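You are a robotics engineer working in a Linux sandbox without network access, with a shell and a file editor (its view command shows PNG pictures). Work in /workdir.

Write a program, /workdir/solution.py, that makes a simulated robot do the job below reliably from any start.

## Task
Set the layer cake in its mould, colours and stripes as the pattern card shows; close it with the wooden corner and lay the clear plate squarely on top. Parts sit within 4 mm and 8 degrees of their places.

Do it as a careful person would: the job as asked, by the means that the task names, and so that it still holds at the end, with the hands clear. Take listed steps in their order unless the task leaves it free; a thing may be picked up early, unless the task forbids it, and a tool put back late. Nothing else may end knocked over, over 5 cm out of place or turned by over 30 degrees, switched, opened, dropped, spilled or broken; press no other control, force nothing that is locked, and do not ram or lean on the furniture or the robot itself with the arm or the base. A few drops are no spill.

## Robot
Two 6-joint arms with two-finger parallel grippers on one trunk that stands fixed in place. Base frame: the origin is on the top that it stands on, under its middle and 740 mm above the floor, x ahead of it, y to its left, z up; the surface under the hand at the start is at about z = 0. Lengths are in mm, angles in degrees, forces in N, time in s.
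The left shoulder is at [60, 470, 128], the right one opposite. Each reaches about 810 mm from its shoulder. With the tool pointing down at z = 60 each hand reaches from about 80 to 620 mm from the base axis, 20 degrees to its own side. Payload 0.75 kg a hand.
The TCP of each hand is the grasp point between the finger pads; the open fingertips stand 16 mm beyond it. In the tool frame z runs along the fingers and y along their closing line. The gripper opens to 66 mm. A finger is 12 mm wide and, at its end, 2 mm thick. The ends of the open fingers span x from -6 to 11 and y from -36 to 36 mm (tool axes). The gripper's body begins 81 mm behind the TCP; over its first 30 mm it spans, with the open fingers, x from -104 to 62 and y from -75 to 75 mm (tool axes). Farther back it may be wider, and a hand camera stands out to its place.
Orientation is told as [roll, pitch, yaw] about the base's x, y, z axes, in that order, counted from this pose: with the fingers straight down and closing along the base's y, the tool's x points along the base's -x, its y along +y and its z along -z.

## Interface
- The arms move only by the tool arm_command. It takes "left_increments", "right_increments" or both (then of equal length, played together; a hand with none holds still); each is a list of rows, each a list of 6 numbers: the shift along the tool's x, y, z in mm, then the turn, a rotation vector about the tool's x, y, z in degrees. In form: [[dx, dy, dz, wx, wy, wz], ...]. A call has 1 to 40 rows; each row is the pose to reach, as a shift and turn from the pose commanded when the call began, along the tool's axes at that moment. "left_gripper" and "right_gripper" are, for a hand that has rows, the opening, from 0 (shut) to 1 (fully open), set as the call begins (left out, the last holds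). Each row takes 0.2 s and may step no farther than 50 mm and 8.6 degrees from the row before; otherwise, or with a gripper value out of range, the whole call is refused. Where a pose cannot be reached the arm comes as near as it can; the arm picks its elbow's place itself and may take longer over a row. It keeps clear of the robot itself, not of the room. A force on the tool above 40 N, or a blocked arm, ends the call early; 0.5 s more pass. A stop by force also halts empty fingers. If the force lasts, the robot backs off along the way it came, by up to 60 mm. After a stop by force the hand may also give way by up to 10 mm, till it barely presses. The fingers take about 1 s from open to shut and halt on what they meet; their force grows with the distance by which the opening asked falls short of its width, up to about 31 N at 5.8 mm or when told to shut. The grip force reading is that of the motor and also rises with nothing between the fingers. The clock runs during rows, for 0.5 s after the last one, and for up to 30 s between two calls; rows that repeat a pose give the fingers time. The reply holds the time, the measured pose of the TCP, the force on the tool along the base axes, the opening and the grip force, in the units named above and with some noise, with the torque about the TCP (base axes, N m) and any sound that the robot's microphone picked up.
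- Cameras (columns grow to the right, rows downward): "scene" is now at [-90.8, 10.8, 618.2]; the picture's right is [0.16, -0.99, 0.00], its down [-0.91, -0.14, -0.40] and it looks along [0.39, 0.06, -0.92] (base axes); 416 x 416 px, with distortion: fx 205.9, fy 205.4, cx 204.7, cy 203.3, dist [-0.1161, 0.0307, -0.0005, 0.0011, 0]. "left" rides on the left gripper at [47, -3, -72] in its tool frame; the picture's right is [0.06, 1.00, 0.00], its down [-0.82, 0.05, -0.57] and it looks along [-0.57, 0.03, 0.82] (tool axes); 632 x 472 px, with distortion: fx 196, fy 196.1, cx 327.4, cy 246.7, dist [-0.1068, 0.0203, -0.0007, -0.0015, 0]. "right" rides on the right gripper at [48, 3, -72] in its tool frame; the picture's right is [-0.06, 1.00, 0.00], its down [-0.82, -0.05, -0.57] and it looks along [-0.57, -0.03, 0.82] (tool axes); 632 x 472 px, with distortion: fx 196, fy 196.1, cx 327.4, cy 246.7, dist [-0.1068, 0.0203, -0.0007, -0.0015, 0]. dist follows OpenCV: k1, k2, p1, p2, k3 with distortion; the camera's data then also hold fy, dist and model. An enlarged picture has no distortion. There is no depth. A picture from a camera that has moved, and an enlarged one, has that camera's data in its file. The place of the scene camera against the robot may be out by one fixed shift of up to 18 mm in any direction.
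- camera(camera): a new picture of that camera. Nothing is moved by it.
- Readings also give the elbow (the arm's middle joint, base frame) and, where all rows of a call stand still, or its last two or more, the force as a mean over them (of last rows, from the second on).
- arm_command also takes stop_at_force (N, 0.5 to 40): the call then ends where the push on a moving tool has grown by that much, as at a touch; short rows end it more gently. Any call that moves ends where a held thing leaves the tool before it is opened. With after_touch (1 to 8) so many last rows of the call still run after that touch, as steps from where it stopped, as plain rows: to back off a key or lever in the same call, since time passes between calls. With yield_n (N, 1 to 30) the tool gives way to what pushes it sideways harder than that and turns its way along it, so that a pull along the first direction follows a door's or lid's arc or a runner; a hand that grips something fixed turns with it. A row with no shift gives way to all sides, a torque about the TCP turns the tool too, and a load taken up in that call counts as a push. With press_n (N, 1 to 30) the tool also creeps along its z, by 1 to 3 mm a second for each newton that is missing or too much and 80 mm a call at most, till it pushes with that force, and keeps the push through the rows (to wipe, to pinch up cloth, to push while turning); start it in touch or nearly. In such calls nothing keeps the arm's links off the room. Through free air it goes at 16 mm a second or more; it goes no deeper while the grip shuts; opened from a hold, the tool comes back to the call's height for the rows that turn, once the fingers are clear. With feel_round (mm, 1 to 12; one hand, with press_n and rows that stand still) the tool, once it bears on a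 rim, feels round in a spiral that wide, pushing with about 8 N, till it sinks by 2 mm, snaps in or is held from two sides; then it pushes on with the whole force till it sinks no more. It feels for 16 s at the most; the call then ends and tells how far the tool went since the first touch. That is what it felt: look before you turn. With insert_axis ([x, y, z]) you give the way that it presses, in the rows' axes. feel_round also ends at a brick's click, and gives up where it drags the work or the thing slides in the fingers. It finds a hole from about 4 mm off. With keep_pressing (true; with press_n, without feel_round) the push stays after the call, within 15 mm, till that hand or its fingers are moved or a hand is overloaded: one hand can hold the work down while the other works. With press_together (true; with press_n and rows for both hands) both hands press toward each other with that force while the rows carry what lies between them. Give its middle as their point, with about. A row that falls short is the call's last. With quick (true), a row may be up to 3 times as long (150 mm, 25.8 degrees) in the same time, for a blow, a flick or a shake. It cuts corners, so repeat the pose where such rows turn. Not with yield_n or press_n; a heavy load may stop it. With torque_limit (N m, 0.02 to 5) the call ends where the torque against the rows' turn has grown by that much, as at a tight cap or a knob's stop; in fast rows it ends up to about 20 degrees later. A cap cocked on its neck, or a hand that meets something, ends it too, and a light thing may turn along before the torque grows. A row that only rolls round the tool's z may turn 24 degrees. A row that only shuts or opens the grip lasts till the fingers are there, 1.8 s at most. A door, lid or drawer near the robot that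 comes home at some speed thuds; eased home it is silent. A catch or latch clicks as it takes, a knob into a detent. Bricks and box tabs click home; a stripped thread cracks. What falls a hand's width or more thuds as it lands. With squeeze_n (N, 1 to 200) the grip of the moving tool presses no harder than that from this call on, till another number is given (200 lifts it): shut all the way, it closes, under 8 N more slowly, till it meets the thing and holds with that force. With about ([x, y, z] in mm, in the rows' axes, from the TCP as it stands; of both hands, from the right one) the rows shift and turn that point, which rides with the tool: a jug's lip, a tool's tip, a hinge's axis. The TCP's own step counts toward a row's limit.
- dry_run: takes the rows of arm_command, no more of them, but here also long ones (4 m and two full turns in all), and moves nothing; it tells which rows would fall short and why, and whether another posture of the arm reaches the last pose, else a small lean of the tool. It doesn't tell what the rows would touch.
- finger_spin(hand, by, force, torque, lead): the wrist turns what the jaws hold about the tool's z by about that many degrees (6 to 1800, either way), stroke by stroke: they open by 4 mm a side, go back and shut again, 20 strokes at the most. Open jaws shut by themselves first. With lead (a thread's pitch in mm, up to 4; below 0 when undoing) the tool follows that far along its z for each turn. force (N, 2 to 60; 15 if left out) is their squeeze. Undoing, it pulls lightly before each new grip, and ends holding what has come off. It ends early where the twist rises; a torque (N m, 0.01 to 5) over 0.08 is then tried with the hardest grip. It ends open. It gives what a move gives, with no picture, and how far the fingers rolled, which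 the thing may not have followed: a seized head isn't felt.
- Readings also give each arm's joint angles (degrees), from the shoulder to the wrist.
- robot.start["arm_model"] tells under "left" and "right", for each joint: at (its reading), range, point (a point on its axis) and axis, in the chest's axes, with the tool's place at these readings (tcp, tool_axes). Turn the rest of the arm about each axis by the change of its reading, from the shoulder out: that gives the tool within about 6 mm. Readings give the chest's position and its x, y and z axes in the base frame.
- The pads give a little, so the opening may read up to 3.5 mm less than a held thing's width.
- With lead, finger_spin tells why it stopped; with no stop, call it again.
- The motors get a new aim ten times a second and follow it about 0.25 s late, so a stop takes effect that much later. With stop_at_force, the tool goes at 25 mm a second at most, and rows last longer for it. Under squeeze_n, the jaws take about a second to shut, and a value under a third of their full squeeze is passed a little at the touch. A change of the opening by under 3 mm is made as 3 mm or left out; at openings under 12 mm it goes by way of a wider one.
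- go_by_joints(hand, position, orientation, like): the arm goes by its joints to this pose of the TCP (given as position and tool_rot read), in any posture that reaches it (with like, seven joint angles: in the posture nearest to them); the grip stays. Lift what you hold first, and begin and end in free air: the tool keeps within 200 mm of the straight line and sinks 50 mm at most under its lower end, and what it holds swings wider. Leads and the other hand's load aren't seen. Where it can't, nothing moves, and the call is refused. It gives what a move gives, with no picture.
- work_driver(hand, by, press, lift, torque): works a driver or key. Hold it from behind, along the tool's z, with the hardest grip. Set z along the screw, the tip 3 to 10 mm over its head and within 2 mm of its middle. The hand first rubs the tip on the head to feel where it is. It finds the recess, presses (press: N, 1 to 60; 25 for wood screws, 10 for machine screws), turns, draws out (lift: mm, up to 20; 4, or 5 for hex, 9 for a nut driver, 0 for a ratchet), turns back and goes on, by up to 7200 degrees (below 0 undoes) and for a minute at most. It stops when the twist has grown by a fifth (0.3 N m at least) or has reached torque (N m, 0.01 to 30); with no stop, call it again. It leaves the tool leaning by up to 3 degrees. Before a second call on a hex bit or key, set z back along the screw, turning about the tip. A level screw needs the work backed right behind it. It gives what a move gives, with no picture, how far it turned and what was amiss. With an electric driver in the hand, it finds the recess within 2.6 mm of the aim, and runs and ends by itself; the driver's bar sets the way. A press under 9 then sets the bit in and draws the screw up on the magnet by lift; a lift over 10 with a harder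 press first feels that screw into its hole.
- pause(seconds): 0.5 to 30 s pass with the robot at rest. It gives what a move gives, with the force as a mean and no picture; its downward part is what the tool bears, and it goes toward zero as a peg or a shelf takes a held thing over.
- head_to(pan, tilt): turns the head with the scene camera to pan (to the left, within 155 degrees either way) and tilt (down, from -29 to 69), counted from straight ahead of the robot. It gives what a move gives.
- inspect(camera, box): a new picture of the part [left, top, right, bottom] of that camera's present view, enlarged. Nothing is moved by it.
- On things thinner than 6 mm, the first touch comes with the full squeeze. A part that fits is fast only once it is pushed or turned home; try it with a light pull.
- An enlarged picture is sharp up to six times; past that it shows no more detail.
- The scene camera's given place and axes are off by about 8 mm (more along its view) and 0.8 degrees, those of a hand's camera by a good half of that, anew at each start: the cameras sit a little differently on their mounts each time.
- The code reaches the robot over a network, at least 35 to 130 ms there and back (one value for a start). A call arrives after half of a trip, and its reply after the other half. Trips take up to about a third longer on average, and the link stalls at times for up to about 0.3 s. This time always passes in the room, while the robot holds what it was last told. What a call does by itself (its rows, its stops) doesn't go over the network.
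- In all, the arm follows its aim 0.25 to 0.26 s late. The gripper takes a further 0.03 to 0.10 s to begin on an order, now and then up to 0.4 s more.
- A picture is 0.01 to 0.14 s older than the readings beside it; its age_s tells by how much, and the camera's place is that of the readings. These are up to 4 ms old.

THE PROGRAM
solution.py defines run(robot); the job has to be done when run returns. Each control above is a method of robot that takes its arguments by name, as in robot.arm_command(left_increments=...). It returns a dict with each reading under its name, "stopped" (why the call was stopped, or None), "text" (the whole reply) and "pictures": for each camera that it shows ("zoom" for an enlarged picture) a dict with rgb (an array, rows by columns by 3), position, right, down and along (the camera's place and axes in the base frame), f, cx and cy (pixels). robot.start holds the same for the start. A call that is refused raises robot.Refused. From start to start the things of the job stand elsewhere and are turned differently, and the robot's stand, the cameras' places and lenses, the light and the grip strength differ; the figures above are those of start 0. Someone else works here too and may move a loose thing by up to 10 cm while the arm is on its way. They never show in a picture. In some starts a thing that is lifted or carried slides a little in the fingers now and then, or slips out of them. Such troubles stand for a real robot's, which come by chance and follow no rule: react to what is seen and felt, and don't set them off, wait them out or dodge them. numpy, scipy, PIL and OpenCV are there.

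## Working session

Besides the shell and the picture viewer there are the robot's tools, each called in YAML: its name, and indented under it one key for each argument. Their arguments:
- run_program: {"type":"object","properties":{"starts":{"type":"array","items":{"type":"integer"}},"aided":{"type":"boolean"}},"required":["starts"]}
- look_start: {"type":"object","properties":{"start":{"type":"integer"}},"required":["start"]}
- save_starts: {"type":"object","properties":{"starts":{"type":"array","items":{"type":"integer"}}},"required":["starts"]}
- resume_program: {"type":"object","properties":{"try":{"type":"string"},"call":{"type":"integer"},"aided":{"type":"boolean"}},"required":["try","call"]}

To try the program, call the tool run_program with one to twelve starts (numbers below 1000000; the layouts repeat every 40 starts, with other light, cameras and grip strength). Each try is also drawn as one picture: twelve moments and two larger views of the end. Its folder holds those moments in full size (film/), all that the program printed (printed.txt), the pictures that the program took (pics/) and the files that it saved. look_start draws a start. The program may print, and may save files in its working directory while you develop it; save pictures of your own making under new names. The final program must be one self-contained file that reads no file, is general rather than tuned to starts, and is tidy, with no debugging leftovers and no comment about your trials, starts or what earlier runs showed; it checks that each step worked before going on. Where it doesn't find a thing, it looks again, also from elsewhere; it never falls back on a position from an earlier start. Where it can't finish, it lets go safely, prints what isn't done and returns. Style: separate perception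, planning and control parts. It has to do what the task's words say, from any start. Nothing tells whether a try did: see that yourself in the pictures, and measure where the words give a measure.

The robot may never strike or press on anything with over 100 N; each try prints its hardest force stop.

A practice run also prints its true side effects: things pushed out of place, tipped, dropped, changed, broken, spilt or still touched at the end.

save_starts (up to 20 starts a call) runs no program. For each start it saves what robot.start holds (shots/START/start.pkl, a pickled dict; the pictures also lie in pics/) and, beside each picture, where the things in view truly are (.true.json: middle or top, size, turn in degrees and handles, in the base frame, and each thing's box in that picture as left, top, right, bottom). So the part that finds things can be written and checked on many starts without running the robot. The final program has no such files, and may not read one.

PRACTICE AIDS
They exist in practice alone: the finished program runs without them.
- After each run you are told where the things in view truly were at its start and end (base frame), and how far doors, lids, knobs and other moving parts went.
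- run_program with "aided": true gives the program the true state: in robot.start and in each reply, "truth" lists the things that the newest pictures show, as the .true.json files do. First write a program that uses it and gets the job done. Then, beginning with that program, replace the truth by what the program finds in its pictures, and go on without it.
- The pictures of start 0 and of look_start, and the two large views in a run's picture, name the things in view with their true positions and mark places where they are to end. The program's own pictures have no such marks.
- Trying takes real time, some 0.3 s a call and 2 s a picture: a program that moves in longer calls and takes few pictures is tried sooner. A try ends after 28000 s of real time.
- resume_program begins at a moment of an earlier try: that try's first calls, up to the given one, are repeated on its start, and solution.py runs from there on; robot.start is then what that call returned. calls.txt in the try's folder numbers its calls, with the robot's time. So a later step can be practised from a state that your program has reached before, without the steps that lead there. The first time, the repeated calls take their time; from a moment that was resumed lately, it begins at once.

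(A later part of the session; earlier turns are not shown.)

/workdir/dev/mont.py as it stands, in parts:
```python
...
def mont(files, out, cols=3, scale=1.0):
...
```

run_program:
  starts: [52,53,54,55,56,57,58,59,60,61,62,63]

```text
start 52: the program ran to its end; ended at 757 s after 576 calls; force stops 0; side effects: none; picture: runs/034_start52/film.png
truly, at the start (base frame, mm): cake mould middle [185.0, 65.0, 26.0], turned -89.0 degrees; striped cake block middle [268.0, 397.0, 27.0], turned -9.0 degrees; striped cake block middle [335.0, -280.0, 27.0], turned -82.0 degrees; striped cake block middle [300.0, 258.0, 27.0], turned -107.0 degrees; striped cake block middle [284.0, 458.0, 27.0], turned -5.0 degrees; striped cake block middle [316.0, 319.0, 27.0], turned -101.0 degrees; striped cake block middle [263.0, -157.0, 27.0], turned -91.0 degrees; striped cake block middle [236.0, 275.0, 27.0], turned -11.0 degrees; striped cake block middle [329.0, -154.0, 27.0], turned 12.0 degrees; striped cake block middle [326.0, -91.0, 27.0], turned -93.0 degrees; striped cake block middle [269.0, -283.0, 27.0], turned -93.0 degrees; striped cake block middle [260.0, -94.0, 27.0], turned -1.0 degrees; striped cake block middle [332.0, -217.0, 27.0], turned -88.0 degrees; striped cake block middle [332.0, 380.0, 27.0], turned -97.0 degrees; striped cake block middle [252.0, 336.0, 27.0], turned -96.0 degrees; striped cake block middle [348.0, 441.0, 27.0], turned -100.0 degrees
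truly, at the end (base frame, mm): cake mould middle [185.0, 65.0, 26.0], turned -89.0 degrees; striped cake block middle [143.0, 106.0, 46.0], turned 1.0 degrees; striped cake block middle [201.0, 25.0, 46.0], turned -89.0 degrees; striped cake block middle [227.0, 53.0, 46.0], turned -89.0 degrees; striped cake block middle [227.0, 107.0, 46.0], turned 91.0 degrees; striped cake block middle [198.0, 107.0, 46.0], turned -179.0 degrees; striped cake block middle [199.0, 79.0, 46.0], turned -89.0 degrees; striped cake block middle [171.0, 79.0, 46.0], turned 1.0 degrees; striped cake block middle [145.0, 51.0, 46.0], turned 1.0 degrees; striped cake block middle [227.0, 80.0, 46.0], turned 1.0 degrees; striped cake block middle [172.0, 52.0, 46.0], turned -89.0 degrees; striped cake block middle [200.0, 52.0, 46.0], turned 1.0 degrees; striped cake block middle [173.0, 25.0, 46.0], turned 1.0 degrees; striped cake block middle [228.0, 26.0, 46.0], turned 1.0 degrees; striped cake block middle [144.0, 78.0, 46.0], turned -89.0 degrees; striped cake block middle [171.0, 107.0, 46.0], turned -89.0 degrees
The cake is set, closed and covered.

start 53: the program ran to its end; ended at 897 s after 668 calls; force stops 0; side effects: none; picture: runs/034_start53/film.png
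truly, at the start (base frame, mm): cake mould middle [211.0, 32.0, 26.0], turned -90.0 degrees; striped cake block middle [228.0, 370.0, 27.0], turned 8.0 degrees; striped cake block middle [315.0, -309.0, 27.0], turned -71.0 degrees; striped cake block middle [299.0, 247.0, 27.0], turned -90.0 degrees; striped cake block middle [225.0, 433.0, 27.0], turned 12.0 degrees; striped cake block middle [296.0, 310.0, 27.0], turned -84.0 degrees; striped cake block middle [220.0, -203.0, 27.0], turned -80.0 degrees; striped cake block middle [233.0, 244.0, 27.0], turned 6.0 degrees; striped cake block middle [284.0, -187.0, 27.0], turned 23.0 degrees; striped cake block middle [268.0, -126.0, 27.0], turned -82.0 degrees; striped cake block middle [251.0, -325.0, 27.0], turned -82.0 degrees; striped cake block middle [204.0, -142.0, 27.0], turned 11.0 degrees; striped cake block middle [299.0, -248.0, 27.0], turned -76.0 degrees; striped cake block middle [293.0, 373.0, 27.0], turned -80.0 degrees; striped cake block middle [230.0, 307.0, 27.0], turned -79.0 degrees; striped cake block middle [291.0, 436.0, 27.0], turned -83.0 degrees
truly, at the end (base frame, mm): cake mould middle [211.0, 32.0, 26.0], turned -90.0 degrees; striped cake block middle [170.0, 75.0, 46.0], turned 0.0 degrees; striped cake block middle [224.0, -8.0, 46.0], turned -90.0 degrees; striped cake block middle [197.0, -8.0, 46.0], turned -180.0 degrees; striped cake block middle [170.0, -7.0, 46.0], turned -90.0 degrees; striped cake block middle [170.0, 48.0, 46.0], turned -90.0 degrees; striped cake block middle [197.0, 20.0, 46.0], turned -91.0 degrees; striped cake block middle [224.0, 19.0, 46.0], turned 0.0 degrees; striped cake block middle [170.0, 21.0, 46.0], turned 0.0 degrees; striped cake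 block middle [253.0, 46.0, 46.0], turned 0.0 degrees; striped cake block middle [225.0, 47.0, 46.0], turned -91.0 degrees; striped cake block middle [197.0, 47.0, 46.0], turned -1.0 degrees; striped cake block middle [253.0, 19.0, 46.0], turned 90.0 degrees; striped cake block middle [253.0, 74.0, 46.0], turned -90.0 degrees; striped cake block middle [225.0, 74.0, 46.0], turned 0.0 degrees; striped cake block middle [197.0, 75.0, 46.0], turned -91.0 degrees
Looking again, as the green block isn't where it was.
The cake is set, closed and covered.

start 54: the program ran to its end; ended at 841 s after 620 calls; force stops 0; side effects: none; picture: runs/034_start54/film.png
truly, at the start (base frame, mm): cake mould middle [257.0, 42.0, 26.0], turned -83.0 degrees; striped cake block middle [241.0, 393.0, 27.0], turned 2.0 degrees; striped cake block middle [315.0, -311.0, 27.0], turned -68.0 degrees; striped cake block middle [299.0, 264.0, 27.0], turned -96.0 degrees; striped cake block middle [245.0, 456.0, 27.0], turned 6.0 degrees; striped cake block middle [303.0, 326.0, 27.0], turned -90.0 degrees; striped cake block middle [216.0, -209.0, 27.0], turned -77.0 degrees; striped cake block middle [233.0, 268.0, 27.0], turned 0.0 degrees; striped cake block middle [279.0, -190.0, 27.0], turned 26.0 degrees; striped cake block middle [261.0, -130.0, 27.0], turned -79.0 degrees; striped cake block middle [252.0, -330.0, 27.0], turned -79.0 degrees; striped cake block middle [198.0, -149.0, 27.0], turned 13.0 degrees; striped cake block middle [297.0, -251.0, 27.0], turned -74.0 degrees; striped cake block middle [307.0, 389.0, 27.0], turned -86.0 degrees; striped cake block middle [237.0, 331.0, 27.0], turned -85.0 degrees; striped cake block middle [311.0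, 452.0, 27.0], turned -89.0 degrees
truly, at the end (base frame, mm): cake mould middle [257.0, 42.0, 26.0], turned -83.0 degrees; striped cake block middle [293.0, 89.0, 46.0], turned 97.0 degrees; striped cake block middle [276.0, 3.0, 46.0], turned -83.0 degrees; striped cake block middle [300.0, 34.0, 46.0], turned -83.0 degrees; striped cake block middle [212.0, 78.0, 46.0], turned 7.0 degrees; striped cake block middle [249.0, 0.0, 46.0], turned -173.0 degrees; striped cake block middle [245.0, 27.0, 46.0], turned -83.0 degrees; striped cake block middle [242.0, 55.0, 46.0], turned 7.0 degrees; striped cake block middle [219.0, 24.0, 46.0], turned 7.0 degrees; striped cake block middle [297.0, 61.0, 46.0], turned -173.0 degrees; striped cake block middle [269.0, 57.0, 46.0], turned -83.0 degrees; striped cake block middle [273.0, 30.0, 46.0], turned 7.0 degrees; striped cake block middle [215.0, 51.0, 46.0], turned -83.0 degrees; striped cake block middle [303.0, 7.0, 46.0], turned 7.0 degrees; striped cake block middle [266.0, 85.0, 46.0], turned 7.0 degrees; striped cake block middle [239.0, 82.0, 46.0], turned -83.0 degrees
Looking again, as the green block isn't where it was.
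The cake is set, closed and covered.

start 55: the program ran to its end; ended at 849 s after 617 calls; force stops 0; side effects: none; picture: runs/034_start55/film.png
truly, at the start (base frame, mm): cake mould middle [210.0, 68.0, 26.0], turned -88.0 degrees; striped cake block middle [244.0, 383.0, 27.0], turned 4.0 degrees; striped cake block middle [293.0, -281.0, 27.0], turned -91.0 degrees; striped cake block middle [305.0, 254.0, 27.0], turned -94.0 degrees; striped cake block middle [246.0, 446.0, 27.0], turned 7.0 degrees; striped cake block middle [307.0, 317.0, 27.0], turned -89.0 degrees; striped cake block middle [242.0, -148.0, 27.0], turned -100.0 degrees; striped cake block middle [239.0, 257.0, 27.0], turned 2.0 degrees; striped cake block middle [308.0, -155.0, 27.0], turned 2.0 degrees; striped cake block middle [315.0, -93.0, 27.0], turned -103.0 degrees; striped cake block middle [227.0, -273.0, 27.0], turned -103.0 degrees; striped cake block middle [249.0, -85.0, 27.0], turned -10.0 degrees; striped cake block middle [300.0, -218.0, 27.0], turned -97.0 degrees; striped cake block middle [310.0, 380.0, 27.0], turned -85.0 degrees; striped cake block middle [241.0, 320.0, 27.0], turned -84.0 degrees; striped cake block middle [312.0, 443.0, 27.0], turned -87.0 degrees
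truly, at the end (base frame, mm): cake mould middle [210.0, 68.0, 26.0], turned -88.0 degrees; striped cake block middle [250.0, 111.0, 46.0], turned 92.0 degrees; striped cake block middle [251.0, 83.0, 46.0], turned -178.0 degrees; striped cake block middle [222.0, 110.0, 46.0], turned -178.0 degrees; striped cake block middle [167.0, 107.0, 46.0], turned 2.0 degrees; striped cake block middle [197.0, 27.0, 46.0], turned -178.0 degrees; striped cake block middle [223.0, 83.0, 46.0], turned -88.0 degrees; striped cake block middle [224.0, 56.0, 46.0], turned 2.0 degrees; striped cake block middle [169.0, 53.0, 46.0], turned 2.0 degrees; striped cake block middle [224.0, 29.0, 46.0], turned -89.0 degrees; striped cake block middle [197.0, 54.0, 46.0], turned -88.0 degrees; striped cake block middle [195.0, 81.0, 46.0], turned 2.0 degrees; striped cake block middle [168.0, 80.0, 46.0], turned -88.0 degrees; striped cake block middle [252.0, 29.0, 46.0], turned 2.0 degrees; striped cake block middle [252.0, 56.0, 46.0], turned 92.0 degrees; striped cake block middle [194.0, 108.0, 46.0], turned -88.0 degrees
The cake is set, closed and covered.

start 56: the program ran to its end; ended at 884 s after 649 calls; force stops 0; side effects: none; picture: runs/034_start56/film.png
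truly, at the start (base frame, mm): cake mould middle [211.0, 63.0, 26.0], turned -92.0 degrees; striped cake block middle [212.0, 381.0, 27.0], turned -6.0 degrees; striped cake block middle [258.0, -314.0, 27.0], turned -94.0 degrees; striped cake block middle [250.0, 244.0, 27.0], turned -104.0 degrees; striped cake block middle [225.0, 443.0, 27.0], turned -3.0 degrees; striped cake block middle [263.0, 306.0, 27.0], turned -99.0 degrees; striped cake block middle [213.0, -179.0, 27.0], turned -103.0 degrees; striped cake block middle [185.0, 258.0, 27.0], turned -8.0 degrees; striped cake block middle [278.0, -190.0, 27.0], turned 0.0 degrees; striped cake block middle [288.0, -127.0, 27.0], turned -105.0 degrees; striped cake block middle [193.0, -304.0, 27.0], turned -105.0 degrees; striped cake block middle [223.0, -117.0, 27.0], turned -12.0 degrees; striped cake block middle [268.0, -252.0, 27.0], turned -100.0 degrees; striped cake block middle [276.0, 368.0, 27.0], turned -94.0 degrees; striped cake block middle [198.0, 320.0, 27.0], turned -94.0 degrees; striped cake block middle [289.0, 429.0, 27.0], turned -97.0 degrees
truly, at the end (base frame, mm): cake mould middle [211.0, 63.0, 26.0], turned -92.0 degrees; striped cake block middle [171.0, 106.0, 46.0], turned -2.0 degrees; striped cake block middle [253.0, 75.0, 46.0], turned -2.0 degrees; striped cake block middle [252.0, 48.0, 46.0], turned -92.0 degrees; striped cake block middle [253.0, 103.0, 46.0], turned 88.0 degrees; striped cake block middle [226.0, 105.0, 46.0], turned 178.0 degrees; striped cake block middle [225.0, 78.0, 46.0], turned -92.0 degrees; striped cake block middle [224.0, 50.0, 46.0], turned -3.0 degrees; striped cake block middle [169.0, 51.0, 46.0], turned -2.0 degrees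; striped cake block middle [223.0, 22.0, 46.0], turned -92.0 degrees; striped cake block middle [197.0, 50.0, 46.0], turned -93.0 degrees; striped cake block middle [198.0, 78.0, 46.0], turned -2.0 degrees; striped cake block middle [170.0, 79.0, 46.0], turned -92.0 degrees; striped cake block middle [250.0, 21.0, 46.0], turned -2.0 degrees; striped cake block middle [196.0, 23.0, 46.0], turned 178.0 degrees; striped cake block middle [199.0, 105.0, 46.0], turned -92.0 degrees
The cake is set, closed and covered.

start 57: the program ran to its end; ended at 815 s after 594 calls; force stops 0; side effects: none; picture: runs/034_start57/film.png
truly, at the start (base frame, mm): cake mould middle [263.0, 36.0, 26.0], turned -83.0 degrees; striped cake block middle [222.0, 321.0, 27.0], turned 13.0 degrees; striped cake block middle [292.0, -330.0, 27.0], turned -106.0 degrees; striped cake block middle [302.0, 204.0, 27.0], turned -85.0 degrees; striped cake block middle [214.0, 384.0, 27.0], turned 16.0 degrees; striped cake block middle [295.0, 267.0, 27.0], turned -80.0 degrees; striped cake block middle [276.0, -188.0, 27.0], turned -115.0 degrees; striped cake block middle [236.0, 196.0, 27.0], turned 11.0 degrees; striped cake block middle [337.0, -212.0, 27.0], turned -12.0 degrees; striped cake block middle [360.0, -153.0, 27.0], turned -117.0 degrees; striped cake block middle [231.0, -306.0, 27.0], turned -117.0 degrees; striped cake block middle [298.0, -130.0, 27.0], turned -24.0 degrees; striped cake block middle [315.0, -271.0, 27.0], turned -112.0 degrees; striped cake block middle [287.0, 329.0, 27.0], turned -76.0 degrees; striped cake block middle [229.0, 259.0, 27.0], turned -75.0 degrees; striped cake block middle [280.0, 392.0, 27.0], turned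 -78.0 degrees
truly, at the end (base frame, mm): cake mould middle [263.0, 36.0, 26.0], turned -83.0 degrees; striped cake block middle [300.0, 82.0, 46.0], turned 97.0 degrees; striped cake block middle [302.0, 54.0, 46.0], turned -173.0 degrees; striped cake block middle [221.0, 46.0, 46.0], turned -83.0 degrees; striped cake block middle [218.0, 73.0, 46.0], turned 7.0 degrees; striped cake block middle [272.0, 78.0, 46.0], turned 7.0 degrees; striped cake block middle [275.0, 51.0, 46.0], turned -83.0 degrees; striped cake block middle [248.0, 49.0, 46.0], turned 7.0 degrees; striped cake block middle [225.0, 17.0, 46.0], turned 7.0 degrees; striped cake block middle [282.0, -3.0, 46.0], turned -83.0 degrees; striped cake block middle [251.0, 21.0, 46.0], turned -83.0 degrees; striped cake block middle [280.0, 24.0, 46.0], turned 7.0 degrees; striped cake block middle [255.0, -6.0, 46.0], turned -173.0 degrees; striped cake block middle [309.0, 1.0, 46.0], turned 7.0 degrees; striped cake block middle [307.0, 28.0, 46.0], turned 97.0 degrees; striped cake block middle [245.0, 76.0, 46.0], turned -83.0 degrees
The cake is set, closed and covered.

start 58: the program ran to its end; ended at 801 s after 610 calls; force stops 0; side effects: none; picture: runs/034_start58/film.png
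truly, at the start (base frame, mm): cake mould middle [247.0, 34.0, 26.0], turned -88.0 degrees; striped cake block middle [211.0, 356.0, 27.0], turned 13.0 degrees; striped cake block middle [322.0, -314.0, 27.0], turned -79.0 degrees; striped cake block middle [292.0, 239.0, 27.0], turned -85.0 degrees; striped cake block middle [203.0, 418.0, 27.0], turned 17.0 degrees; striped cake block middle [284.0, 302.0, 27.0], turned -79.0 degrees; striped cake block middle [243.0, -195.0, 27.0], turned -88.0 degrees; striped cake block middle [227.0, 231.0, 27.0], turned 11.0 degrees; striped cake block middle [309.0, -188.0, 27.0], turned 15.0 degrees; striped cake block middle [302.0, -126.0, 27.0], turned -90.0 degrees; striped cake block middle [256.0, -321.0, 27.0], turned -90.0 degrees; striped cake block middle [237.0, -133.0, 27.0], turned 3.0 degrees; striped cake block middle [316.0, -251.0, 27.0], turned -85.0 degrees; striped cake block middle [276.0, 364.0, 27.0], turned -75.0 degrees; striped cake block middle [219.0, 293.0, 27.0], turned -74.0 degrees; striped cake block middle [268.0, 427.0, 27.0], turned -78.0 degrees
truly, at the end (base frame, mm): cake mould middle [247.0, 34.0, 26.0], turned -88.0 degrees; striped cake block middle [287.0, 76.0, 46.0], turned 93.0 degrees; striped cake block middle [263.0, -6.0, 46.0], turned -87.0 degrees; striped cake block middle [235.0, -7.0, 46.0], turned -177.0 degrees; striped cake block middle [205.0, 74.0, 46.0], turned 2.0 degrees; striped cake block middle [259.0, 76.0, 46.0], turned 3.0 degrees; striped cake block middle [234.0, 20.0, 46.0], turned -89.0 degrees; striped cake block middle [233.0, 48.0, 46.0], turned 2.0 degrees; striped cake block middle [207.0, 19.0, 46.0], turned 2.0 degrees; striped cake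 block middle [288.0, 49.0, 46.0], turned 3.0 degrees; striped cake block middle [260.0, 48.0, 46.0], turned -88.0 degrees; striped cake block middle [262.0, 21.0, 46.0], turned 3.0 degrees; striped cake block middle [206.0, 47.0, 46.0], turned -88.0 degrees; striped cake block middle [290.0, -5.0, 46.0], turned 3.0 degrees; striped cake block middle [289.0, 22.0, 46.0], turned 93.0 degrees; striped cake block middle [232.0, 75.0, 46.0], turned -88.0 degrees
The cake is set, closed and covered.

start 59: the program ran to its end; ended at 816 s after 629 calls; force stops 0; side effects: none; picture: runs/034_start59/film.png
truly, at the start (base frame, mm): cake mould middle [207.0, 47.0, 26.0], turned -97.0 degrees; striped cake block middle [223.0, 396.0, 27.0], turned -5.0 degrees; striped cake block middle [340.0, -315.0, 27.0], turned -85.0 degrees; striped cake block middle [264.0, 260.0, 27.0], turned -103.0 degrees; striped cake block middle [235.0, 458.0, 27.0], turned -2.0 degrees; striped cake block middle [276.0, 322.0, 27.0], turned -98.0 degrees; striped cake block middle [275.0, -189.0, 27.0], turned -94.0 degrees; striped cake block middle [199.0, 273.0, 27.0], turned -7.0 degrees; striped cake block middle [341.0, -190.0, 27.0], turned 9.0 degrees; striped cake block middle [342.0, -127.0, 27.0], turned -96.0 degrees; striped cake block middle [274.0, -315.0, 27.0], turned -96.0 degrees; striped cake block middle [276.0, -126.0, 27.0], turned -4.0 degrees; striped cake block middle [341.0, -253.0, 27.0], turned -91.0 degrees; striped cake block middle [288.0, 384.0, 27.0], turned -93.0 degrees; striped cake block middle [211.0, 335.0, 27.0], turned -93.0 degrees; striped cake block middle [300.0, 446.0, 27.0], turned -96.0 degrees
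truly, at the end (base frame, mm): cake mould middle [207.0, 47.0, 26.0], turned -97.0 degrees; striped cake block middle [172.0, 93.0, 46.0], turned -7.0 degrees; striped cake block middle [250.0, 55.0, 46.0], turned -7.0 degrees; striped cake block middle [247.0, 29.0, 46.0], turned -97.0 degrees; striped cake block middle [254.0, 83.0, 46.0], turned 82.0 degrees; striped cake block middle [226.0, 86.0, 46.0], turned 173.0 degrees; striped cake block middle [223.0, 58.0, 46.0], turned -97.0 degrees; striped cake block middle [196.0, 62.0, 46.0], turned -7.0 degrees; striped cake block middle [165.0, 38.0, 46.0], turned -7.0 degrees; striped cake block middle [216.0, 5.0, 46.0], turned -97.0 degrees; striped cake block middle [192.0, 35.0, 46.0], turned -98.0 degrees; striped cake block middle [220.0, 32.0, 46.0], turned -7.0 degrees; striped cake block middle [188.0, 8.0, 46.0], turned -7.0 degrees; striped cake block middle [243.0, 1.0, 46.0], turned -7.0 degrees; striped cake block middle [168.0, 66.0, 46.0], turned -97.0 degrees; striped cake block middle [199.0, 89.0, 46.0], turned -97.0 degrees
The cake is set, closed and covered.

start 60: the program ran to its end; ended at 1212 s after 797 calls; force stops 0; side effects: none; picture: runs/034_start60/film.png
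truly, at the start (base frame, mm): cake mould middle [162.0, -62.0, 26.0], turned -90.0 degrees; striped cake block middle [192.0, 248.0, 27.0], turned 7.0 degrees; striped cake block middle [282.0, -419.0, 27.0], turned -79.0 degrees; striped cake block middle [261.0, 124.0, 27.0], turned -91.0 degrees; striped cake block middle [191.0, 311.0, 27.0], turned 11.0 degrees; striped cake block middle [260.0, 187.0, 27.0], turned -85.0 degrees; striped cake block middle [204.0, -300.0, 27.0], turned -88.0 degrees; striped cake block middle [195.0, 122.0, 27.0], turned 5.0 degrees; striped cake block middle [269.0, -294.0, 27.0], turned 15.0 degrees; striped cake block middle [263.0, -231.0, 27.0], turned -90.0 degrees; striped cake block middle [217.0, -426.0, 27.0], turned -90.0 degrees; striped cake block middle [197.0, -238.0, 27.0], turned 3.0 degrees; striped cake block middle [276.0, -356.0, 27.0], turned -85.0 degrees; striped cake block middle [258.0, 250.0, 27.0], turned -81.0 degrees; striped cake block middle [194.0, 185.0, 27.0], turned -80.0 degrees; striped cake block middle [257.0, 313.0, 27.0], turned -84.0 degrees
truly, at the end (base frame, mm): cake mould middle [162.0, -62.0, 26.0], turned -90.0 degrees; striped cake block middle [204.0, -20.0, 46.0], turned 90.0 degrees; striped cake block middle [175.0, -103.0, 46.0], turned -90.0 degrees; striped cake block middle [148.0, -103.0, 46.0], turned 180.0 degrees; striped cake block middle [121.0, -21.0, 46.0], turned 0.0 degrees; striped cake block middle [177.0, -21.0, 46.0], turned 0.0 degrees; striped cake block middle [148.0, -76.0, 46.0], turned -90.0 degrees; striped cake block middle [175.0, -48.0, 46.0], turned -90.0 degrees; striped cake block middle [121.0, -76.0, 46.0], turned 0.0 degrees;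 striped cake block middle [203.0, -49.0, 46.0], turned 0.0 degrees; striped cake block middle [148.0, -49.0, 46.0], turned 0.0 degrees; striped cake block middle [176.0, -76.0, 46.0], turned 0.0 degrees; striped cake block middle [121.0, -48.0, 46.0], turned -90.0 degrees; striped cake block middle [204.0, -103.0, 46.0], turned 0.0 degrees; striped cake block middle [204.0, -76.0, 46.0], turned 90.0 degrees; striped cake block middle [148.0, -21.0, 46.0], turned -90.0 degrees
Looking again, as the red block isn't where it was.
Looking again, as the left arm was stopped: stopped in row 5 (left hand): the held thing left the tool; the commanded pose is now the measured one.
Looking again, as the plate isn't where it was.
Looking again, as the plate isn't where it was.
Looking again, as the plate isn't where it was.
Looking again, as the plate isn't where it was.
Looking again, as the plate isn't where it was.
Looking again, as the plate isn't where it was.
Looking again, as the plate isn't where it was.
Looking again, as the plate isn't where it was.
Looking again, as the plate isn't where it was.
Looking again, as the plate isn't where it was.
Looking again, as the plate isn't where it was.
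Looking again, as the plate isn't where it was.
Not done: the plate isn't on top.

start 61: the program ran to its end; ended at 914 s after 725 calls; force stops 0; side effects: none; picture: runs/034_start61/film.png
truly, at the start (base frame, mm): cake mould middle [233.0, -58.0, 26.0], turned -85.0 degrees; striped cake block middle [257.0, 222.0, 27.0], turned 10.0 degrees; striped cake block middle [298.0, -406.0, 27.0], turned -89.0 degrees; striped cake block middle [332.0, 102.0, 27.0], turned -88.0 degrees; striped cake block middle [252.0, 285.0, 27.0], turned 14.0 degrees; striped cake block middle [327.0, 165.0, 27.0], turned -82.0 degrees; striped cake block middle [242.0, -276.0, 27.0], turned -98.0 degrees; striped cake block middle [267.0, 97.0, 27.0], turned 8.0 degrees; striped cake block middle [307.0, -280.0, 27.0], turned 5.0 degrees; striped cake block middle [312.0, -218.0, 27.0], turned -100.0 degrees; striped cake block middle [232.0, -401.0, 27.0], turned -100.0 degrees; striped cake block middle [246.0, -213.0, 27.0], turned -7.0 degrees; striped cake block middle [303.0, -343.0, 27.0], turned -95.0 degrees; striped cake block middle [323.0, 228.0, 27.0], turned -78.0 degrees; striped cake block middle [262.0, 160.0, 27.0], turned -77.0 degrees; striped cake block middle [318.0, 290.0, 27.0], turned -81.0 degrees
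truly, at the end (base frame, mm): cake mould middle [233.0, -58.0, 26.0], turned -85.0 degrees; striped cake block middle [188.0, -19.0, 46.0], turned 5.0 degrees; striped cake block middle [273.0, -39.0, 46.0], turned 5.0 degrees; striped cake block middle [191.0, -47.0, 46.0], turned -85.0 degrees; striped cake block middle [196.0, -102.0, 46.0], turned -85.0 degrees; striped cake block middle [243.0, -15.0, 46.0], turned 5.0 degrees; striped cake block middle [245.0, -43.0, 46.0], turned -84.0 degrees; striped cake block middle [218.0, -45.0, 46.0], turned 5.0 degrees; striped cake block middle [193.0, -74.0, 46.0], turned 5.0 degrees; striped cake block middle [251.0, -97.0, 46.0], turned -84.0 degrees; striped cake block middle [221.0, -72.0, 46.0], turned -84.0 degrees; striped cake block middle [248.0, -70.0, 46.0], turned 6.0 degrees; striped cake block middle [224.0, -99.0, 46.0], turned 6.0 degrees; striped cake block middle [270.0, -12.0, 46.0], turned -85.0 degrees; striped cake block middle [276.0, -66.0, 46.0], turned -86.0 degrees; striped cake block middle [215.0, -17.0, 46.0], turned -85.0 degrees
Looking again, as the red block isn't where it was.
The cake is set, closed and covered.

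start 62: the program ran to its end; ended at 871 s after 638 calls; force stops 0; side effects: none; picture: runs/034_start62/film.png
truly, at the start (base frame, mm): cake mould middle [223.0, 44.0, 26.0], turned -83.0 degrees; striped cake block middle [208.0, 357.0, 27.0], turned 12.0 degrees; striped cake block middle [334.0, -310.0, 27.0], turned -85.0 degrees; striped cake block middle [286.0, 238.0, 27.0], turned -86.0 degrees; striped cake block middle [202.0, 420.0, 27.0], turned 15.0 degrees; striped cake block middle [280.0, 301.0, 27.0], turned -81.0 degrees; striped cake block middle [270.0, -183.0, 27.0], turned -94.0 degrees; striped cake block middle [221.0, 232.0, 27.0], turned 9.0 degrees; striped cake block middle [336.0, -184.0, 27.0], turned 9.0 degrees; striped cake block middle [336.0, -121.0, 27.0], turned -97.0 degrees; striped cake block middle [268.0, -309.0, 27.0], turned -97.0 degrees; striped cake block middle [270.0, -120.0, 27.0], turned -4.0 degrees; striped cake block middle [335.0, -247.0, 27.0], turned -91.0 degrees; striped cake block middle [274.0, 363.0, 27.0], turned -77.0 degrees; striped cake block middle [214.0, 294.0, 27.0], turned -76.0 degrees; striped cake block middle [268.0, 426.0, 27.0], turned -80.0 degrees
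truly, at the end (base frame, mm): cake mould middle [223.0, 44.0, 26.0], turned -83.0 degrees; striped cake block middle [260.0, 91.0, 46.0], turned 97.0 degrees; striped cake block middle [242.0, 5.0, 46.0], turned -83.0 degrees; striped cake block middle [181.0, 53.0, 46.0], turned -83.0 degrees; striped cake block middle [178.0, 80.0, 46.0], turned 6.0 degrees; striped cake block middle [232.0, 86.0, 46.0], turned 6.0 degrees; striped cake block middle [235.0, 59.0, 46.0], turned -84.0 degrees; striped cake block middle [208.0, 56.0, 46.0], turned 6.0 degrees; striped cake block middle [263.0, 64.0, 46.0], turned 6.0 degrees; striped cake block middle [184.0, 26.0, 46.0], turned -173.0 degrees; striped cake block middle [211.0, 29.0, 46.0], turned -83.0 degrees; striped cake block middle [239.0, 32.0, 46.0], turned 7.0 degrees; striped cake block middle [215.0, 2.0, 46.0], turned -173.0 degrees; striped cake block middle [269.0, 8.0, 46.0], turned 7.0 degrees; striped cake block middle [266.0, 35.0, 46.0], turned 97.0 degrees; striped cake block middle [205.0, 83.0, 46.0], turned -84.0 degrees
Looking again, as the green block isn't where it was.
Looking again, as the left arm was stopped: stopped in row 3 (left hand): the held thing left the tool; the commanded pose is now the measured one.
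The cake is set, closed and covered.

start 63: the program ran to its end; ended at 959 s after 704 calls; force stops 0; side effects: none; picture: runs/034_start63/film.png
truly, at the start (base frame, mm): cake mould middle [263.0, -33.0, 26.0], turned -78.0 degrees; striped cake block middle [186.0, 282.0, 27.0], turned 6.0 degrees; striped cake block middle [288.0, -426.0, 27.0], turned -89.0 degrees; striped cake block middle [253.0, 157.0, 27.0], turned -92.0 degrees; striped cake block middle [186.0, 345.0, 27.0], turned 10.0 degrees; striped cake block middle [253.0, 220.0, 27.0], turned -87.0 degrees; striped cake block middle [231.0, -295.0, 27.0], turned -98.0 degrees; striped cake block middle [187.0, 156.0, 27.0], turned 4.0 degrees; striped cake block middle [297.0, -300.0, 27.0], turned 5.0 degrees; striped cake block middle [302.0, -237.0, 27.0], turned -100.0 degrees; striped cake block middle [222.0, -421.0, 27.0], turned -100.0 degrees; striped cake block middle [236.0, -233.0, 27.0], turned -7.0 degrees; striped cake block middle [292.0, -363.0, 27.0], turned -95.0 degrees; striped cake block middle [252.0, 283.0, 27.0], turned -82.0 degrees; striped cake block middle [187.0, 219.0, 27.0], turned -81.0 degrees; striped cake block middle [252.0, 346.0, 27.0], turned -85.0 degrees
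truly, at the end (base frame, mm): cake mould middle [263.0, -33.0, 26.0], turned -78.0 degrees; striped cake block middle [296.0, 16.0, 46.0], turned 102.0 degrees; striped cake block middle [301.0, -10.0, 46.0], turned 12.0 degrees; striped cake block middle [220.0, -26.0, 46.0], turned 102.0 degrees; striped cake block middle [215.0, 0.0, 46.0], turned 12.0 degrees; striped cake block middle [268.0, 11.0, 46.0], turned 12.0 degrees; striped cake block middle [247.0, -22.0, 46.0], turned 12.0 degrees; striped cake block middle [275.0, -16.0, 46.0], turned -78.0 degrees; striped cake block middle [226.0, -53.0, 46.0], turned 12.0 degrees; striped cake block middle [286.0, -69.0, 46.0], turned -78.0 degrees; striped cake block middle [253.0, -49.0, 46.0], turned -78.0 degrees; striped cake block middle [280.0, -43.0, 46.0], turned 12.0 degrees; striped cake block middle [258.0, -75.0, 46.0], turned 12.0 degrees; striped cake block middle [313.0, -63.0, 46.0], turned 12.0 degrees; striped cake block middle [307.0, -37.0, 46.0], turned 102.0 degrees; striped cake block middle [241.0, 5.0, 46.0], turned -78.0 degrees
Looking again, as the purple block isn't where it was.
The cake is set, closed and covered.
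```

```bash
cd /workdir; grep -n "cover_cake" runs/034_start60/log.txt | head -3; awk '/STATE \(.cover_cake/{f=1} f' runs/034_start60/log.txt | head -50 | cut -c1-200
```

```text
395: 824.7 STATE ('cover_cake',) 571
411: 865.9 STATE ('cover_cake',) 595
438: 917.2 STATE ('cover_cake',) 634
 824.7 STATE ('cover_cake',) 571
 843.2  look 169 l ok=1 m=0.94/33 tip [ 63.3 121.9  99.8] corr [0.59 0.74 3.54 0.12 0.36 0.04] t=0.1
 843.2    rim [1.   0.74]
 845.1  look 170 l ok=1 m=0.84/37 tip [ 63.2 121.   38.3] corr [-0.39 -0.61 -2.72  0.13  0.39 -0.05] t=0.1
 845.1    rim [-1.    0.61]
 846.4  look 171 l ok=1 m=0.98/42 tip [ 62.5 121.   14.9] corr [-0.45 -0.02 -0.62  0.13  0.5  -0.18] t=0.1
 846.4    rim [1.   0.56]
 847.6    settle 1 [ 0.39 -0.37  0.78] [ 0.05 -0.31  0.04]
 849.2   grip 0 -> 17.1 32.6
 850.4    rim [1.   0.41]
 850.4    hold ok=1 m=0.98/42 change [ 0.    0.    0.   -0.01  0.   -1.  ] gap 17.1 32.8
 852.5 STOPPED stopped in row 5 (left hand): the held thing left the tool; the commanded pose is now the measured one call 584 gap 0.0 25.8 tip [ 61.63 120.93  88.84]
 852.5 TROUBLE the left arm was stopped: stopped in row 5 (left hand): the held thing left the tool; the commanded pose is now the measured one
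 854.4   grip 0 -> 0.0 25.7
 865.9    rim [-10.5    0.85]
 865.9 SURVEY 173 0 mould (array([147.3, -71.7,  -0. ]), np.float64(-0.5)) loose 0 min match 1 t=0.9 []
 865.9 STATE ('cover_cake',) 595
 877.6  look 174 l ok=1 m=0.94/32 tip [ 61.9 123.2 100. ] corr [ 0.41  0.89  2.91 -0.1   0.32  0.02] t=0.1
 877.6    rim [3.   0.73]
 879.5  look 175 l ok=1 m=0.86/37 tip [ 62.5 121.2  38.7] corr [-0.33 -0.68 -2.29  0.26  0.63 -0.2 ] t=0.1
 879.5    rim [-3.    0.62]
 880.7  look 176 l ok=1 m=0.98/42 tip [ 62.4 122.5  14.7] corr [-0.39 -0.2  -1.03  0.29  0.48 -0.11] t=0.1
 880.7    rim [1.   0.57]
 882.0    settle 1 [ 0.19  0.64 -0.68] [0.05 0.01 0.13]
 883.6   grip 0 -> 17.1 32.8
 884.8    rim [0.   0.42]
 884.8    hold ok=1 m=0.98/42 change [ 0.  0.  0. -0.  0.  0.] gap 17.1 32.8
 891.7  look 178 l ok=1 m=0.91/822 tip [146.8 -70.4  94.4] corr [-0.24 -0.28  0.42  0.07  0.02  0.09] t=0.6
 891.7    rim [-0.5   0.35]
 891.7    hold ok=1 m=0.98/42 change [ 0.   0.  -0.  -0.  -0.   0.5] gap 17.1 33.1
 893.6    settle 1 [-0.38 -0.16  0.13] [ 0.23 -0.03  0.17]
 893.6  look 179 l ok=1 m=0.93/784 tip [147.  -71.6  84.9] corr [ 0.03  0.1  -0.52 -0.06  0.23 -0.05] t=0.6
 893.6    rim [-2.    0.27]
 893.6    hold ok=1 m=0.98/42 change [ 0.  0.  0. -0. -0.  2.] gap 17.1 33.1
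 903.6    settle 9 [ 0.4  -0.77  1.48] [0.22 0.36 0.29]
 903.6  look 180 l ok=1 m=0.95/811 tip [147.6 -72.4  82.2] corr [-0.01 -0.08  0.23  0.14 -0.14  0.05] t=0.6
 903.6    rim [0.   0.49]
 903.6    hold ok=1 m=0.98/42 change [ 0. -0.  0.  0. -0.  0.] gap 17.1 33.0
 913.7    settle 9 [-0.28 -2.84  4.68] [ 0.78 -0.88  0.18]
 914.9   grip 32.0 -> 31.9 0.1
 917.2  look 181 l ok=1 m=0.99/884 tip [146.9 -73.1 117.6] corr [-0.23  0.43  0.07 -0.07 -0.12  0.11] t=0.6
 917.2    rim [-1.5   0.35]
 917.2   SET plate 1 [-0.7  -3.61 66.  ] lean 0.0 yaw -1.5 m=0.70/33
 917.2 STATE ('cover_cake',) 634
 935.4  look 182 r ok=1 m=0.98/787 tip [145.1 -75.8 123.8] corr [ 0.17 -0.82  0.49  0.08 -0.13  0.05] t=0.6
 935.4    rim [0.5  0.35]
 935.4   SET plate 1 [-0.77 -3.73 66.  ] lean 0.0 yaw -1.0 m=0.73/30
 937.2  look 183 r ok=1 m=0.97/813 tip [145.1 -75.4 107.2] corr [-0.09 -0.03 -0.06  0.06  0.02 -0.  ] t=0.6
 937.2    rim [-0.5   0.41]
 937.2   SET plate 1 [-0.6  -3.69 66.  ] lean 0.0 yaw -1.5 m=0.67/33
```

View /workdir/runs/034_start60/film.png

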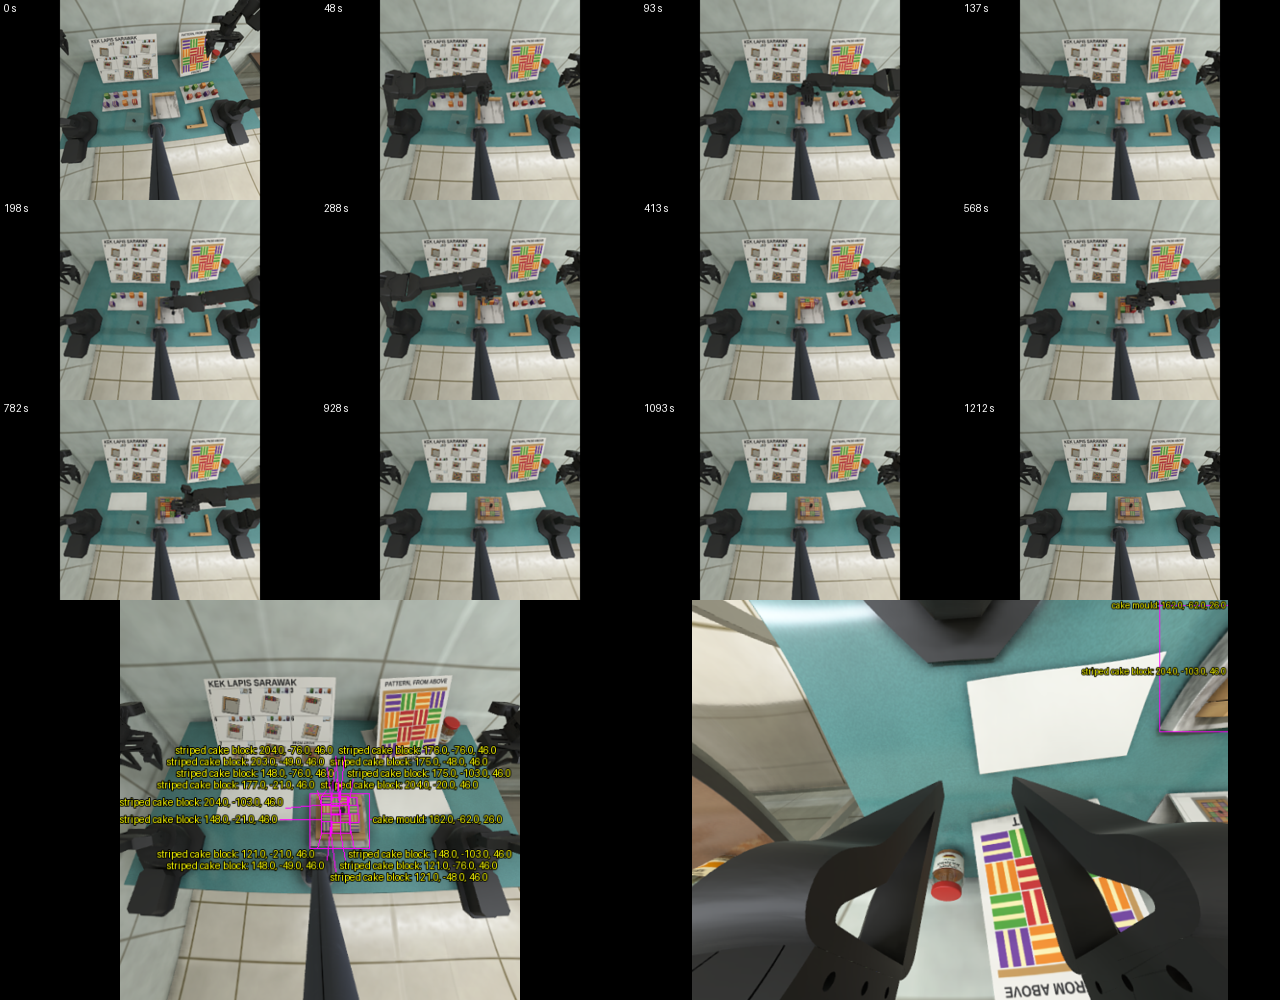

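```bash
cd /workdir; sed -n 445,480p runs/034_start60/log.txt | cut -c1-200; grep -h "settle" runs/03[34]_start*/log.txt | awk '$3>=8' | wc -l;  cd dev; cat mont.py | head -20; cat lib.py
```

```text
 939.0  look 184 r ok=1 m=0.95/922 tip [146.7 -75.3  81.4] corr [-0.16  0.3  -0.34 -0.23  0.1  -0.04] t=0.7
 939.0    rim [1.   0.38]
 939.0   SET plate 0 [ 0.03 -3.54 66.  ] lean 0.0 yaw -0.5 m=0.50/40
 939.0 TROUBLE the plate isn't where it was
 949.1    rim [-0.5   0.39]
 949.1 SURVEY 185 0 mould (array([147. , -71.7,   0. ]), np.float64(-0.5)) loose 0 min match 1 t=1.1 []
 949.1 STATE ('cover_cake',) 649
 959.3  look 186 r ok=1 m=0.98/847 tip [147.4 -77.1 123.4] corr [-0.04 -0.59  0.57  0.04 -0.07 -0.  ] t=0.6
 959.3    rim [-1.    0.38]
 959.3   SET plate 1 [-0.77 -3.56 66.  ] lean 0.0 yaw -1.3 m=0.70/33
 961.1  look 187 r ok=1 m=0.97/827 tip [145.5 -74.8 107. ] corr [-0.12  0.25 -0.35  0.03 -0.04  0.05] t=0.6
 961.1    rim [0.   0.39]
 961.1   SET plate 1 [-0.6  -3.58 66.  ] lean 0.0 yaw -1.3 m=0.64/33
 962.9  look 188 r ok=1 m=0.94/920 tip [145.9 -75.   81.7] corr [ 0.26 -0.2   0.09 -0.19  0.16 -0.07] t=0.8
 962.9    rim [1.   0.39]
 962.9   SET plate 0 [-0.01 -3.46 66.  ] lean 0.0 yaw -0.3 m=0.50/40
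 962.9 TROUBLE the plate isn't where it was
 973.1    rim [0.   0.39]
 973.1 SURVEY 189 0 mould (array([147. , -71.7,   0. ]), np.float64(-0.5)) loose 0 min match 1 t=1.0 []
 973.1 STATE ('cover_cake',) 663
 983.4  look 190 r ok=1 m=0.98/829 tip [145.8 -76.2 124.2] corr [-0.24  0.15  1.1   0.05 -0.12  0.03] t=0.5
 983.4    rim [-1.5   0.36]
 983.4   SET plate 1 [-0.71 -3.43 66.  ] lean 0.0 yaw -1.2 m=0.79/33
 985.1  look 191 r ok=1 m=0.97/838 tip [146.2 -75.6 106.3] corr [-0.03 -0.53 -0.7   0.04  0.09 -0.03] t=0.7
 985.1    rim [0.   0.39]
 985.1   SET plate 1 [-0.66 -3.53 66.  ] lean 0.0 yaw -1.2 m=0.70/33
 987.2  look 192 r ok=1 m=0.94/940 tip [146.6 -75.2  80.7] corr [ 0.    0.01 -0.29 -0.26 -0.02 -0.01] t=0.8
 987.2    rim [1.   0.37]
 987.2   SET plate 0 [-0.02 -3.39 66.  ] lean 0.0 yaw -0.2 m=0.52/42
 987.2 TROUBLE the plate isn't where it was
 997.4    rim [0.   0.39]
 997.4 SURVEY 193 0 mould (array([147. , -71.8,   0. ]), np.float64(-0.5)) loose 0 min match 1 t=1.0 []
 997.4 STATE ('cover_cake',) 677
1007.7  look 194 r ok=1 m=0.98/834 tip [146.1 -76.6 123.5] corr [-0.15 -0.29  0.43 -0.08 -0.18  0.09] t=0.4
1007.7    rim [-1.5   0.36]
1007.7   SET plate 1 [-0.85 -3.4  66.  ] lean 0.0 yaw -1.3 m=0.68/31
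267
import sys, cv2, numpy as np
def mont(files, out, cols=3, scale=1.0):
    ims=[cv2.imread(f) if isinstance(f,str) else f for f in files]
    ims=[cv2.resize(i,None,fx=scale,fy=scale,interpolation=cv2.INTER_CUBIC if scale>1 else cv2.INTER_AREA) for i in ims]
    h=max(i.shape[0] for i in ims); w=max(i.shape[1] for i in ims)
    rows=(len(ims)+cols-1)//cols
    M=np.zeros((rows*h,cols*w,3),np.uint8)
    for k,i in enumerate(ims):
        M[(k//cols)*h:(k//cols)*h+i.shape[0],(k%cols)*w:(k%cols)*w+i.shape[1]]=i
    cv2.imwrite(out,M)
if __name__=='__main__':
    mont(sys.argv[4:],sys.argv[1],int(sys.argv[2]),float(sys.argv[3]))
import glob, json, pickle, sys, os
for _f in sorted(glob.glob('/workdir/src/*.py')):
    exec(compile(open(_f).read(),_f,'exec'))
np.set_printoptions(suppress=True,linewidth=200,precision=2)
sys.path.insert(0,'/workdir/dev')
from mont import mont
def loadpic(f):
    f=f.replace('.png',''); d=json.load(open(f+'.json')); d['rgb']=cv2.imread(f+'.png')[...,::-1].copy(); return d
def overlay(view,bodies,others=(),k=1):
    im=np.clip(view.rgb[...,::-1],0,255).astype(np.uint8); im=cv2.resize(im,None,fx=k,fy=k,interpolation=cv2.INTER_CUBIC) if k!=1 else im.copy()
    m=Marks(view,bodies,others)
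    if len(m.owner)==0: return im
    f,n,c=m.measure(view,2.5); p=m.locate(view)[1]; e=abs(((f-p)*n).sum(1))
    for u,a,b in zip(p,e,c):
        cv2.circle(im,tuple(int(round(v)) for v in (u+.5)*k-.5),1,(255,0,255) if b<=.1 else (0,255,0) if a<.6 else (0,255,255) if a<1.2 else (0,0,255),-1)
    return im
def plot(panels,out,cols,w=310,h=260):
    ims=[]
    for title,series in panels:
        im=np.full((h,w,3),255,np.uint8); series=[np.asarray(s,float) for s in series]
        ys=np.concatenate([s if s.ndim==1 else s[:,1] for s in series]); lo,hi=ys.min(),ys.max()+1e-9
        xs=np.concatenate([np.arange(len(s)) if s.ndim==1 else s[:,0] for s in series]); xl,xh=xs.min(),xs.max()+1e-9
        for s,c in zip(series,[(200,80,0),(0,0,220),(0,150,0),(0,140,220),(150,0,150),(0,0,0)]*3):
            x,y=(np.arange(len(s)),s) if s.ndim==1 else s.T
            p=np.c_[10+(x-xl)/(xh-xl)*(w-20),h-15-(y-lo)/(hi-lo)*(h-40)].astype(np.int32)
            if s.ndim==1: cv2.polylines(im,[p],False,c,1,cv2.LINE_AA)
            for u in p: cv2.circle(im,tuple(u.tolist()),2,c,-1)
        cv2.putText(im,f'{title} y[{lo:.2f},{hi:.2f}] x[{xl:.1f},{xh:.1f}]',(4,14),0,.42,(0,0,0),1,cv2.LINE_AA); cv2.rectangle(im,(0,0),(w-1,h-1),(150,150,150))
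        ims.append(im)
    mont(ims,out,cols,1)
def undist(p,k=1):
    K=np.array([[p['f'],0,p['cx']],[0,p['fy'],p['cy']],[0,0,1]]); K2=K.copy(); K2[1,1]=p['f']; K2[:2]*=k
    h,w=p['rgb'].shape[:2]; m=cv2.initUndistortRectifyMap(K,np.array(p['dist']),None,K2,(w*k,h*k),cv2.CV_32FC1)
    return dict(p,rgb=cv2.remap(p['rgb'],*m,cv2.INTER_CUBIC),f=K2[0,0],cx=K2[0,2],cy=K2[1,2])
def mkbody(st,gap=27):
    colour,ns,ne,pose=st[:4]
    if colour: return block_body(pose.copy(),colour)
    if ns==4 and ne==8: return fingers_body(pose.copy(),gap+.5)
    if ne in (72,84): return plate_body(pose.copy())
    if ne in (18,58): return corner_body(pose.copy())
    return mould_body(pose.copy())
def load_look(path,after=True):
    d=pickle.load(open(path,'rb')); P=d['pose']
    v=View(dict(rgb=d['rgb'],f=d['f'],cx=d['centre'][0],cy=d['centre'][1],position=P[:3,3],right=P[:3,0],down=P[:3,1],along=P[:3,2]))
    R=[mkbody(s,d['gap']) for s in d['riders']]
    for r in R: v.carry(r)
    if after: v.pose=d['after'][0].copy(); v.carried()
    B=[mkbody(s) for s in (d['after'][1] if after else d['bodies'])]
    return v,B,R,d

def _blank(name): return object.__new__(globals()[name])
class _Loader(pickle.Unpickler):
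    def persistent_load(self, p): return None if p in ('robot','paint') else globals()[p[6:]]
def repaint(scene):
    for b in [*scene.loose,*scene.cake.values(),*[h for h in scene.held if h.colour]]:
        n=block_body(b.pose,b.colour); b.solids,b.edges=n.solids,n.edges
    return scene
def load_head(path):
    d=pickle.load(open(path+'head.pkl','rb')); P=d['pose']
    v=View(dict(rgb=d['rgb'],f=d['f'],cx=d['centre'][0],cy=d['centre'][1],position=P[:3,3],right=P[:3,0],down=P[:3,1],along=P[:3,2])); v.read=d['read']
    return v,repaint(_Loader(open(path+'scene.pkl','rb')).load())

def load_w(path):
    d=pickle.load(open('/workdir/runs/'+path+'w.pkl','rb')); d['after']=None
    P=d['pose']; v=View(dict(rgb=d['rgb'],f=d['f'],cx=d['centre'][0],cy=d['centre'][1],position=P[:3,3],right=P[:3,0],down=P[:3,1],along=P[:3,2]))
    R=[mkbody(s,d['gap']) for s in d['riders']]
    B=[mkbody(s) for s in d['bodies']]
    if len(R)>1: B=[b for b in B if len(b.edges)!=len(R[1].edges) or b.colour]
    v.carry(R[0])
    return v,B,R,d
def shown(v,bodies):
    px=np.mgrid[:v.size[1]:2,:v.size[0]:2][::-1].reshape(2,-1).T
    c=render(v,bodies,px)[1].reshape(len(range(0,v.size[1],2)),-1,3)
    return cv2.resize(c[...,::-1].astype(np.uint8),tuple(v.size))
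```

```bash
cd /workdir/dev; python -c "
from lib import *
d='/workdir/runs/034_start60/looks/'
mont([cv2.imread(d+n) for n in ('176.jpg','177h.jpg','179h.jpg','180h.jpg','181h.jpg','183h.jpg','184h.jpg','184.jpg') if os.path.exists(d+n)],'/workdir/view/a.png',4,.7)"
```

```text
(no output)
```

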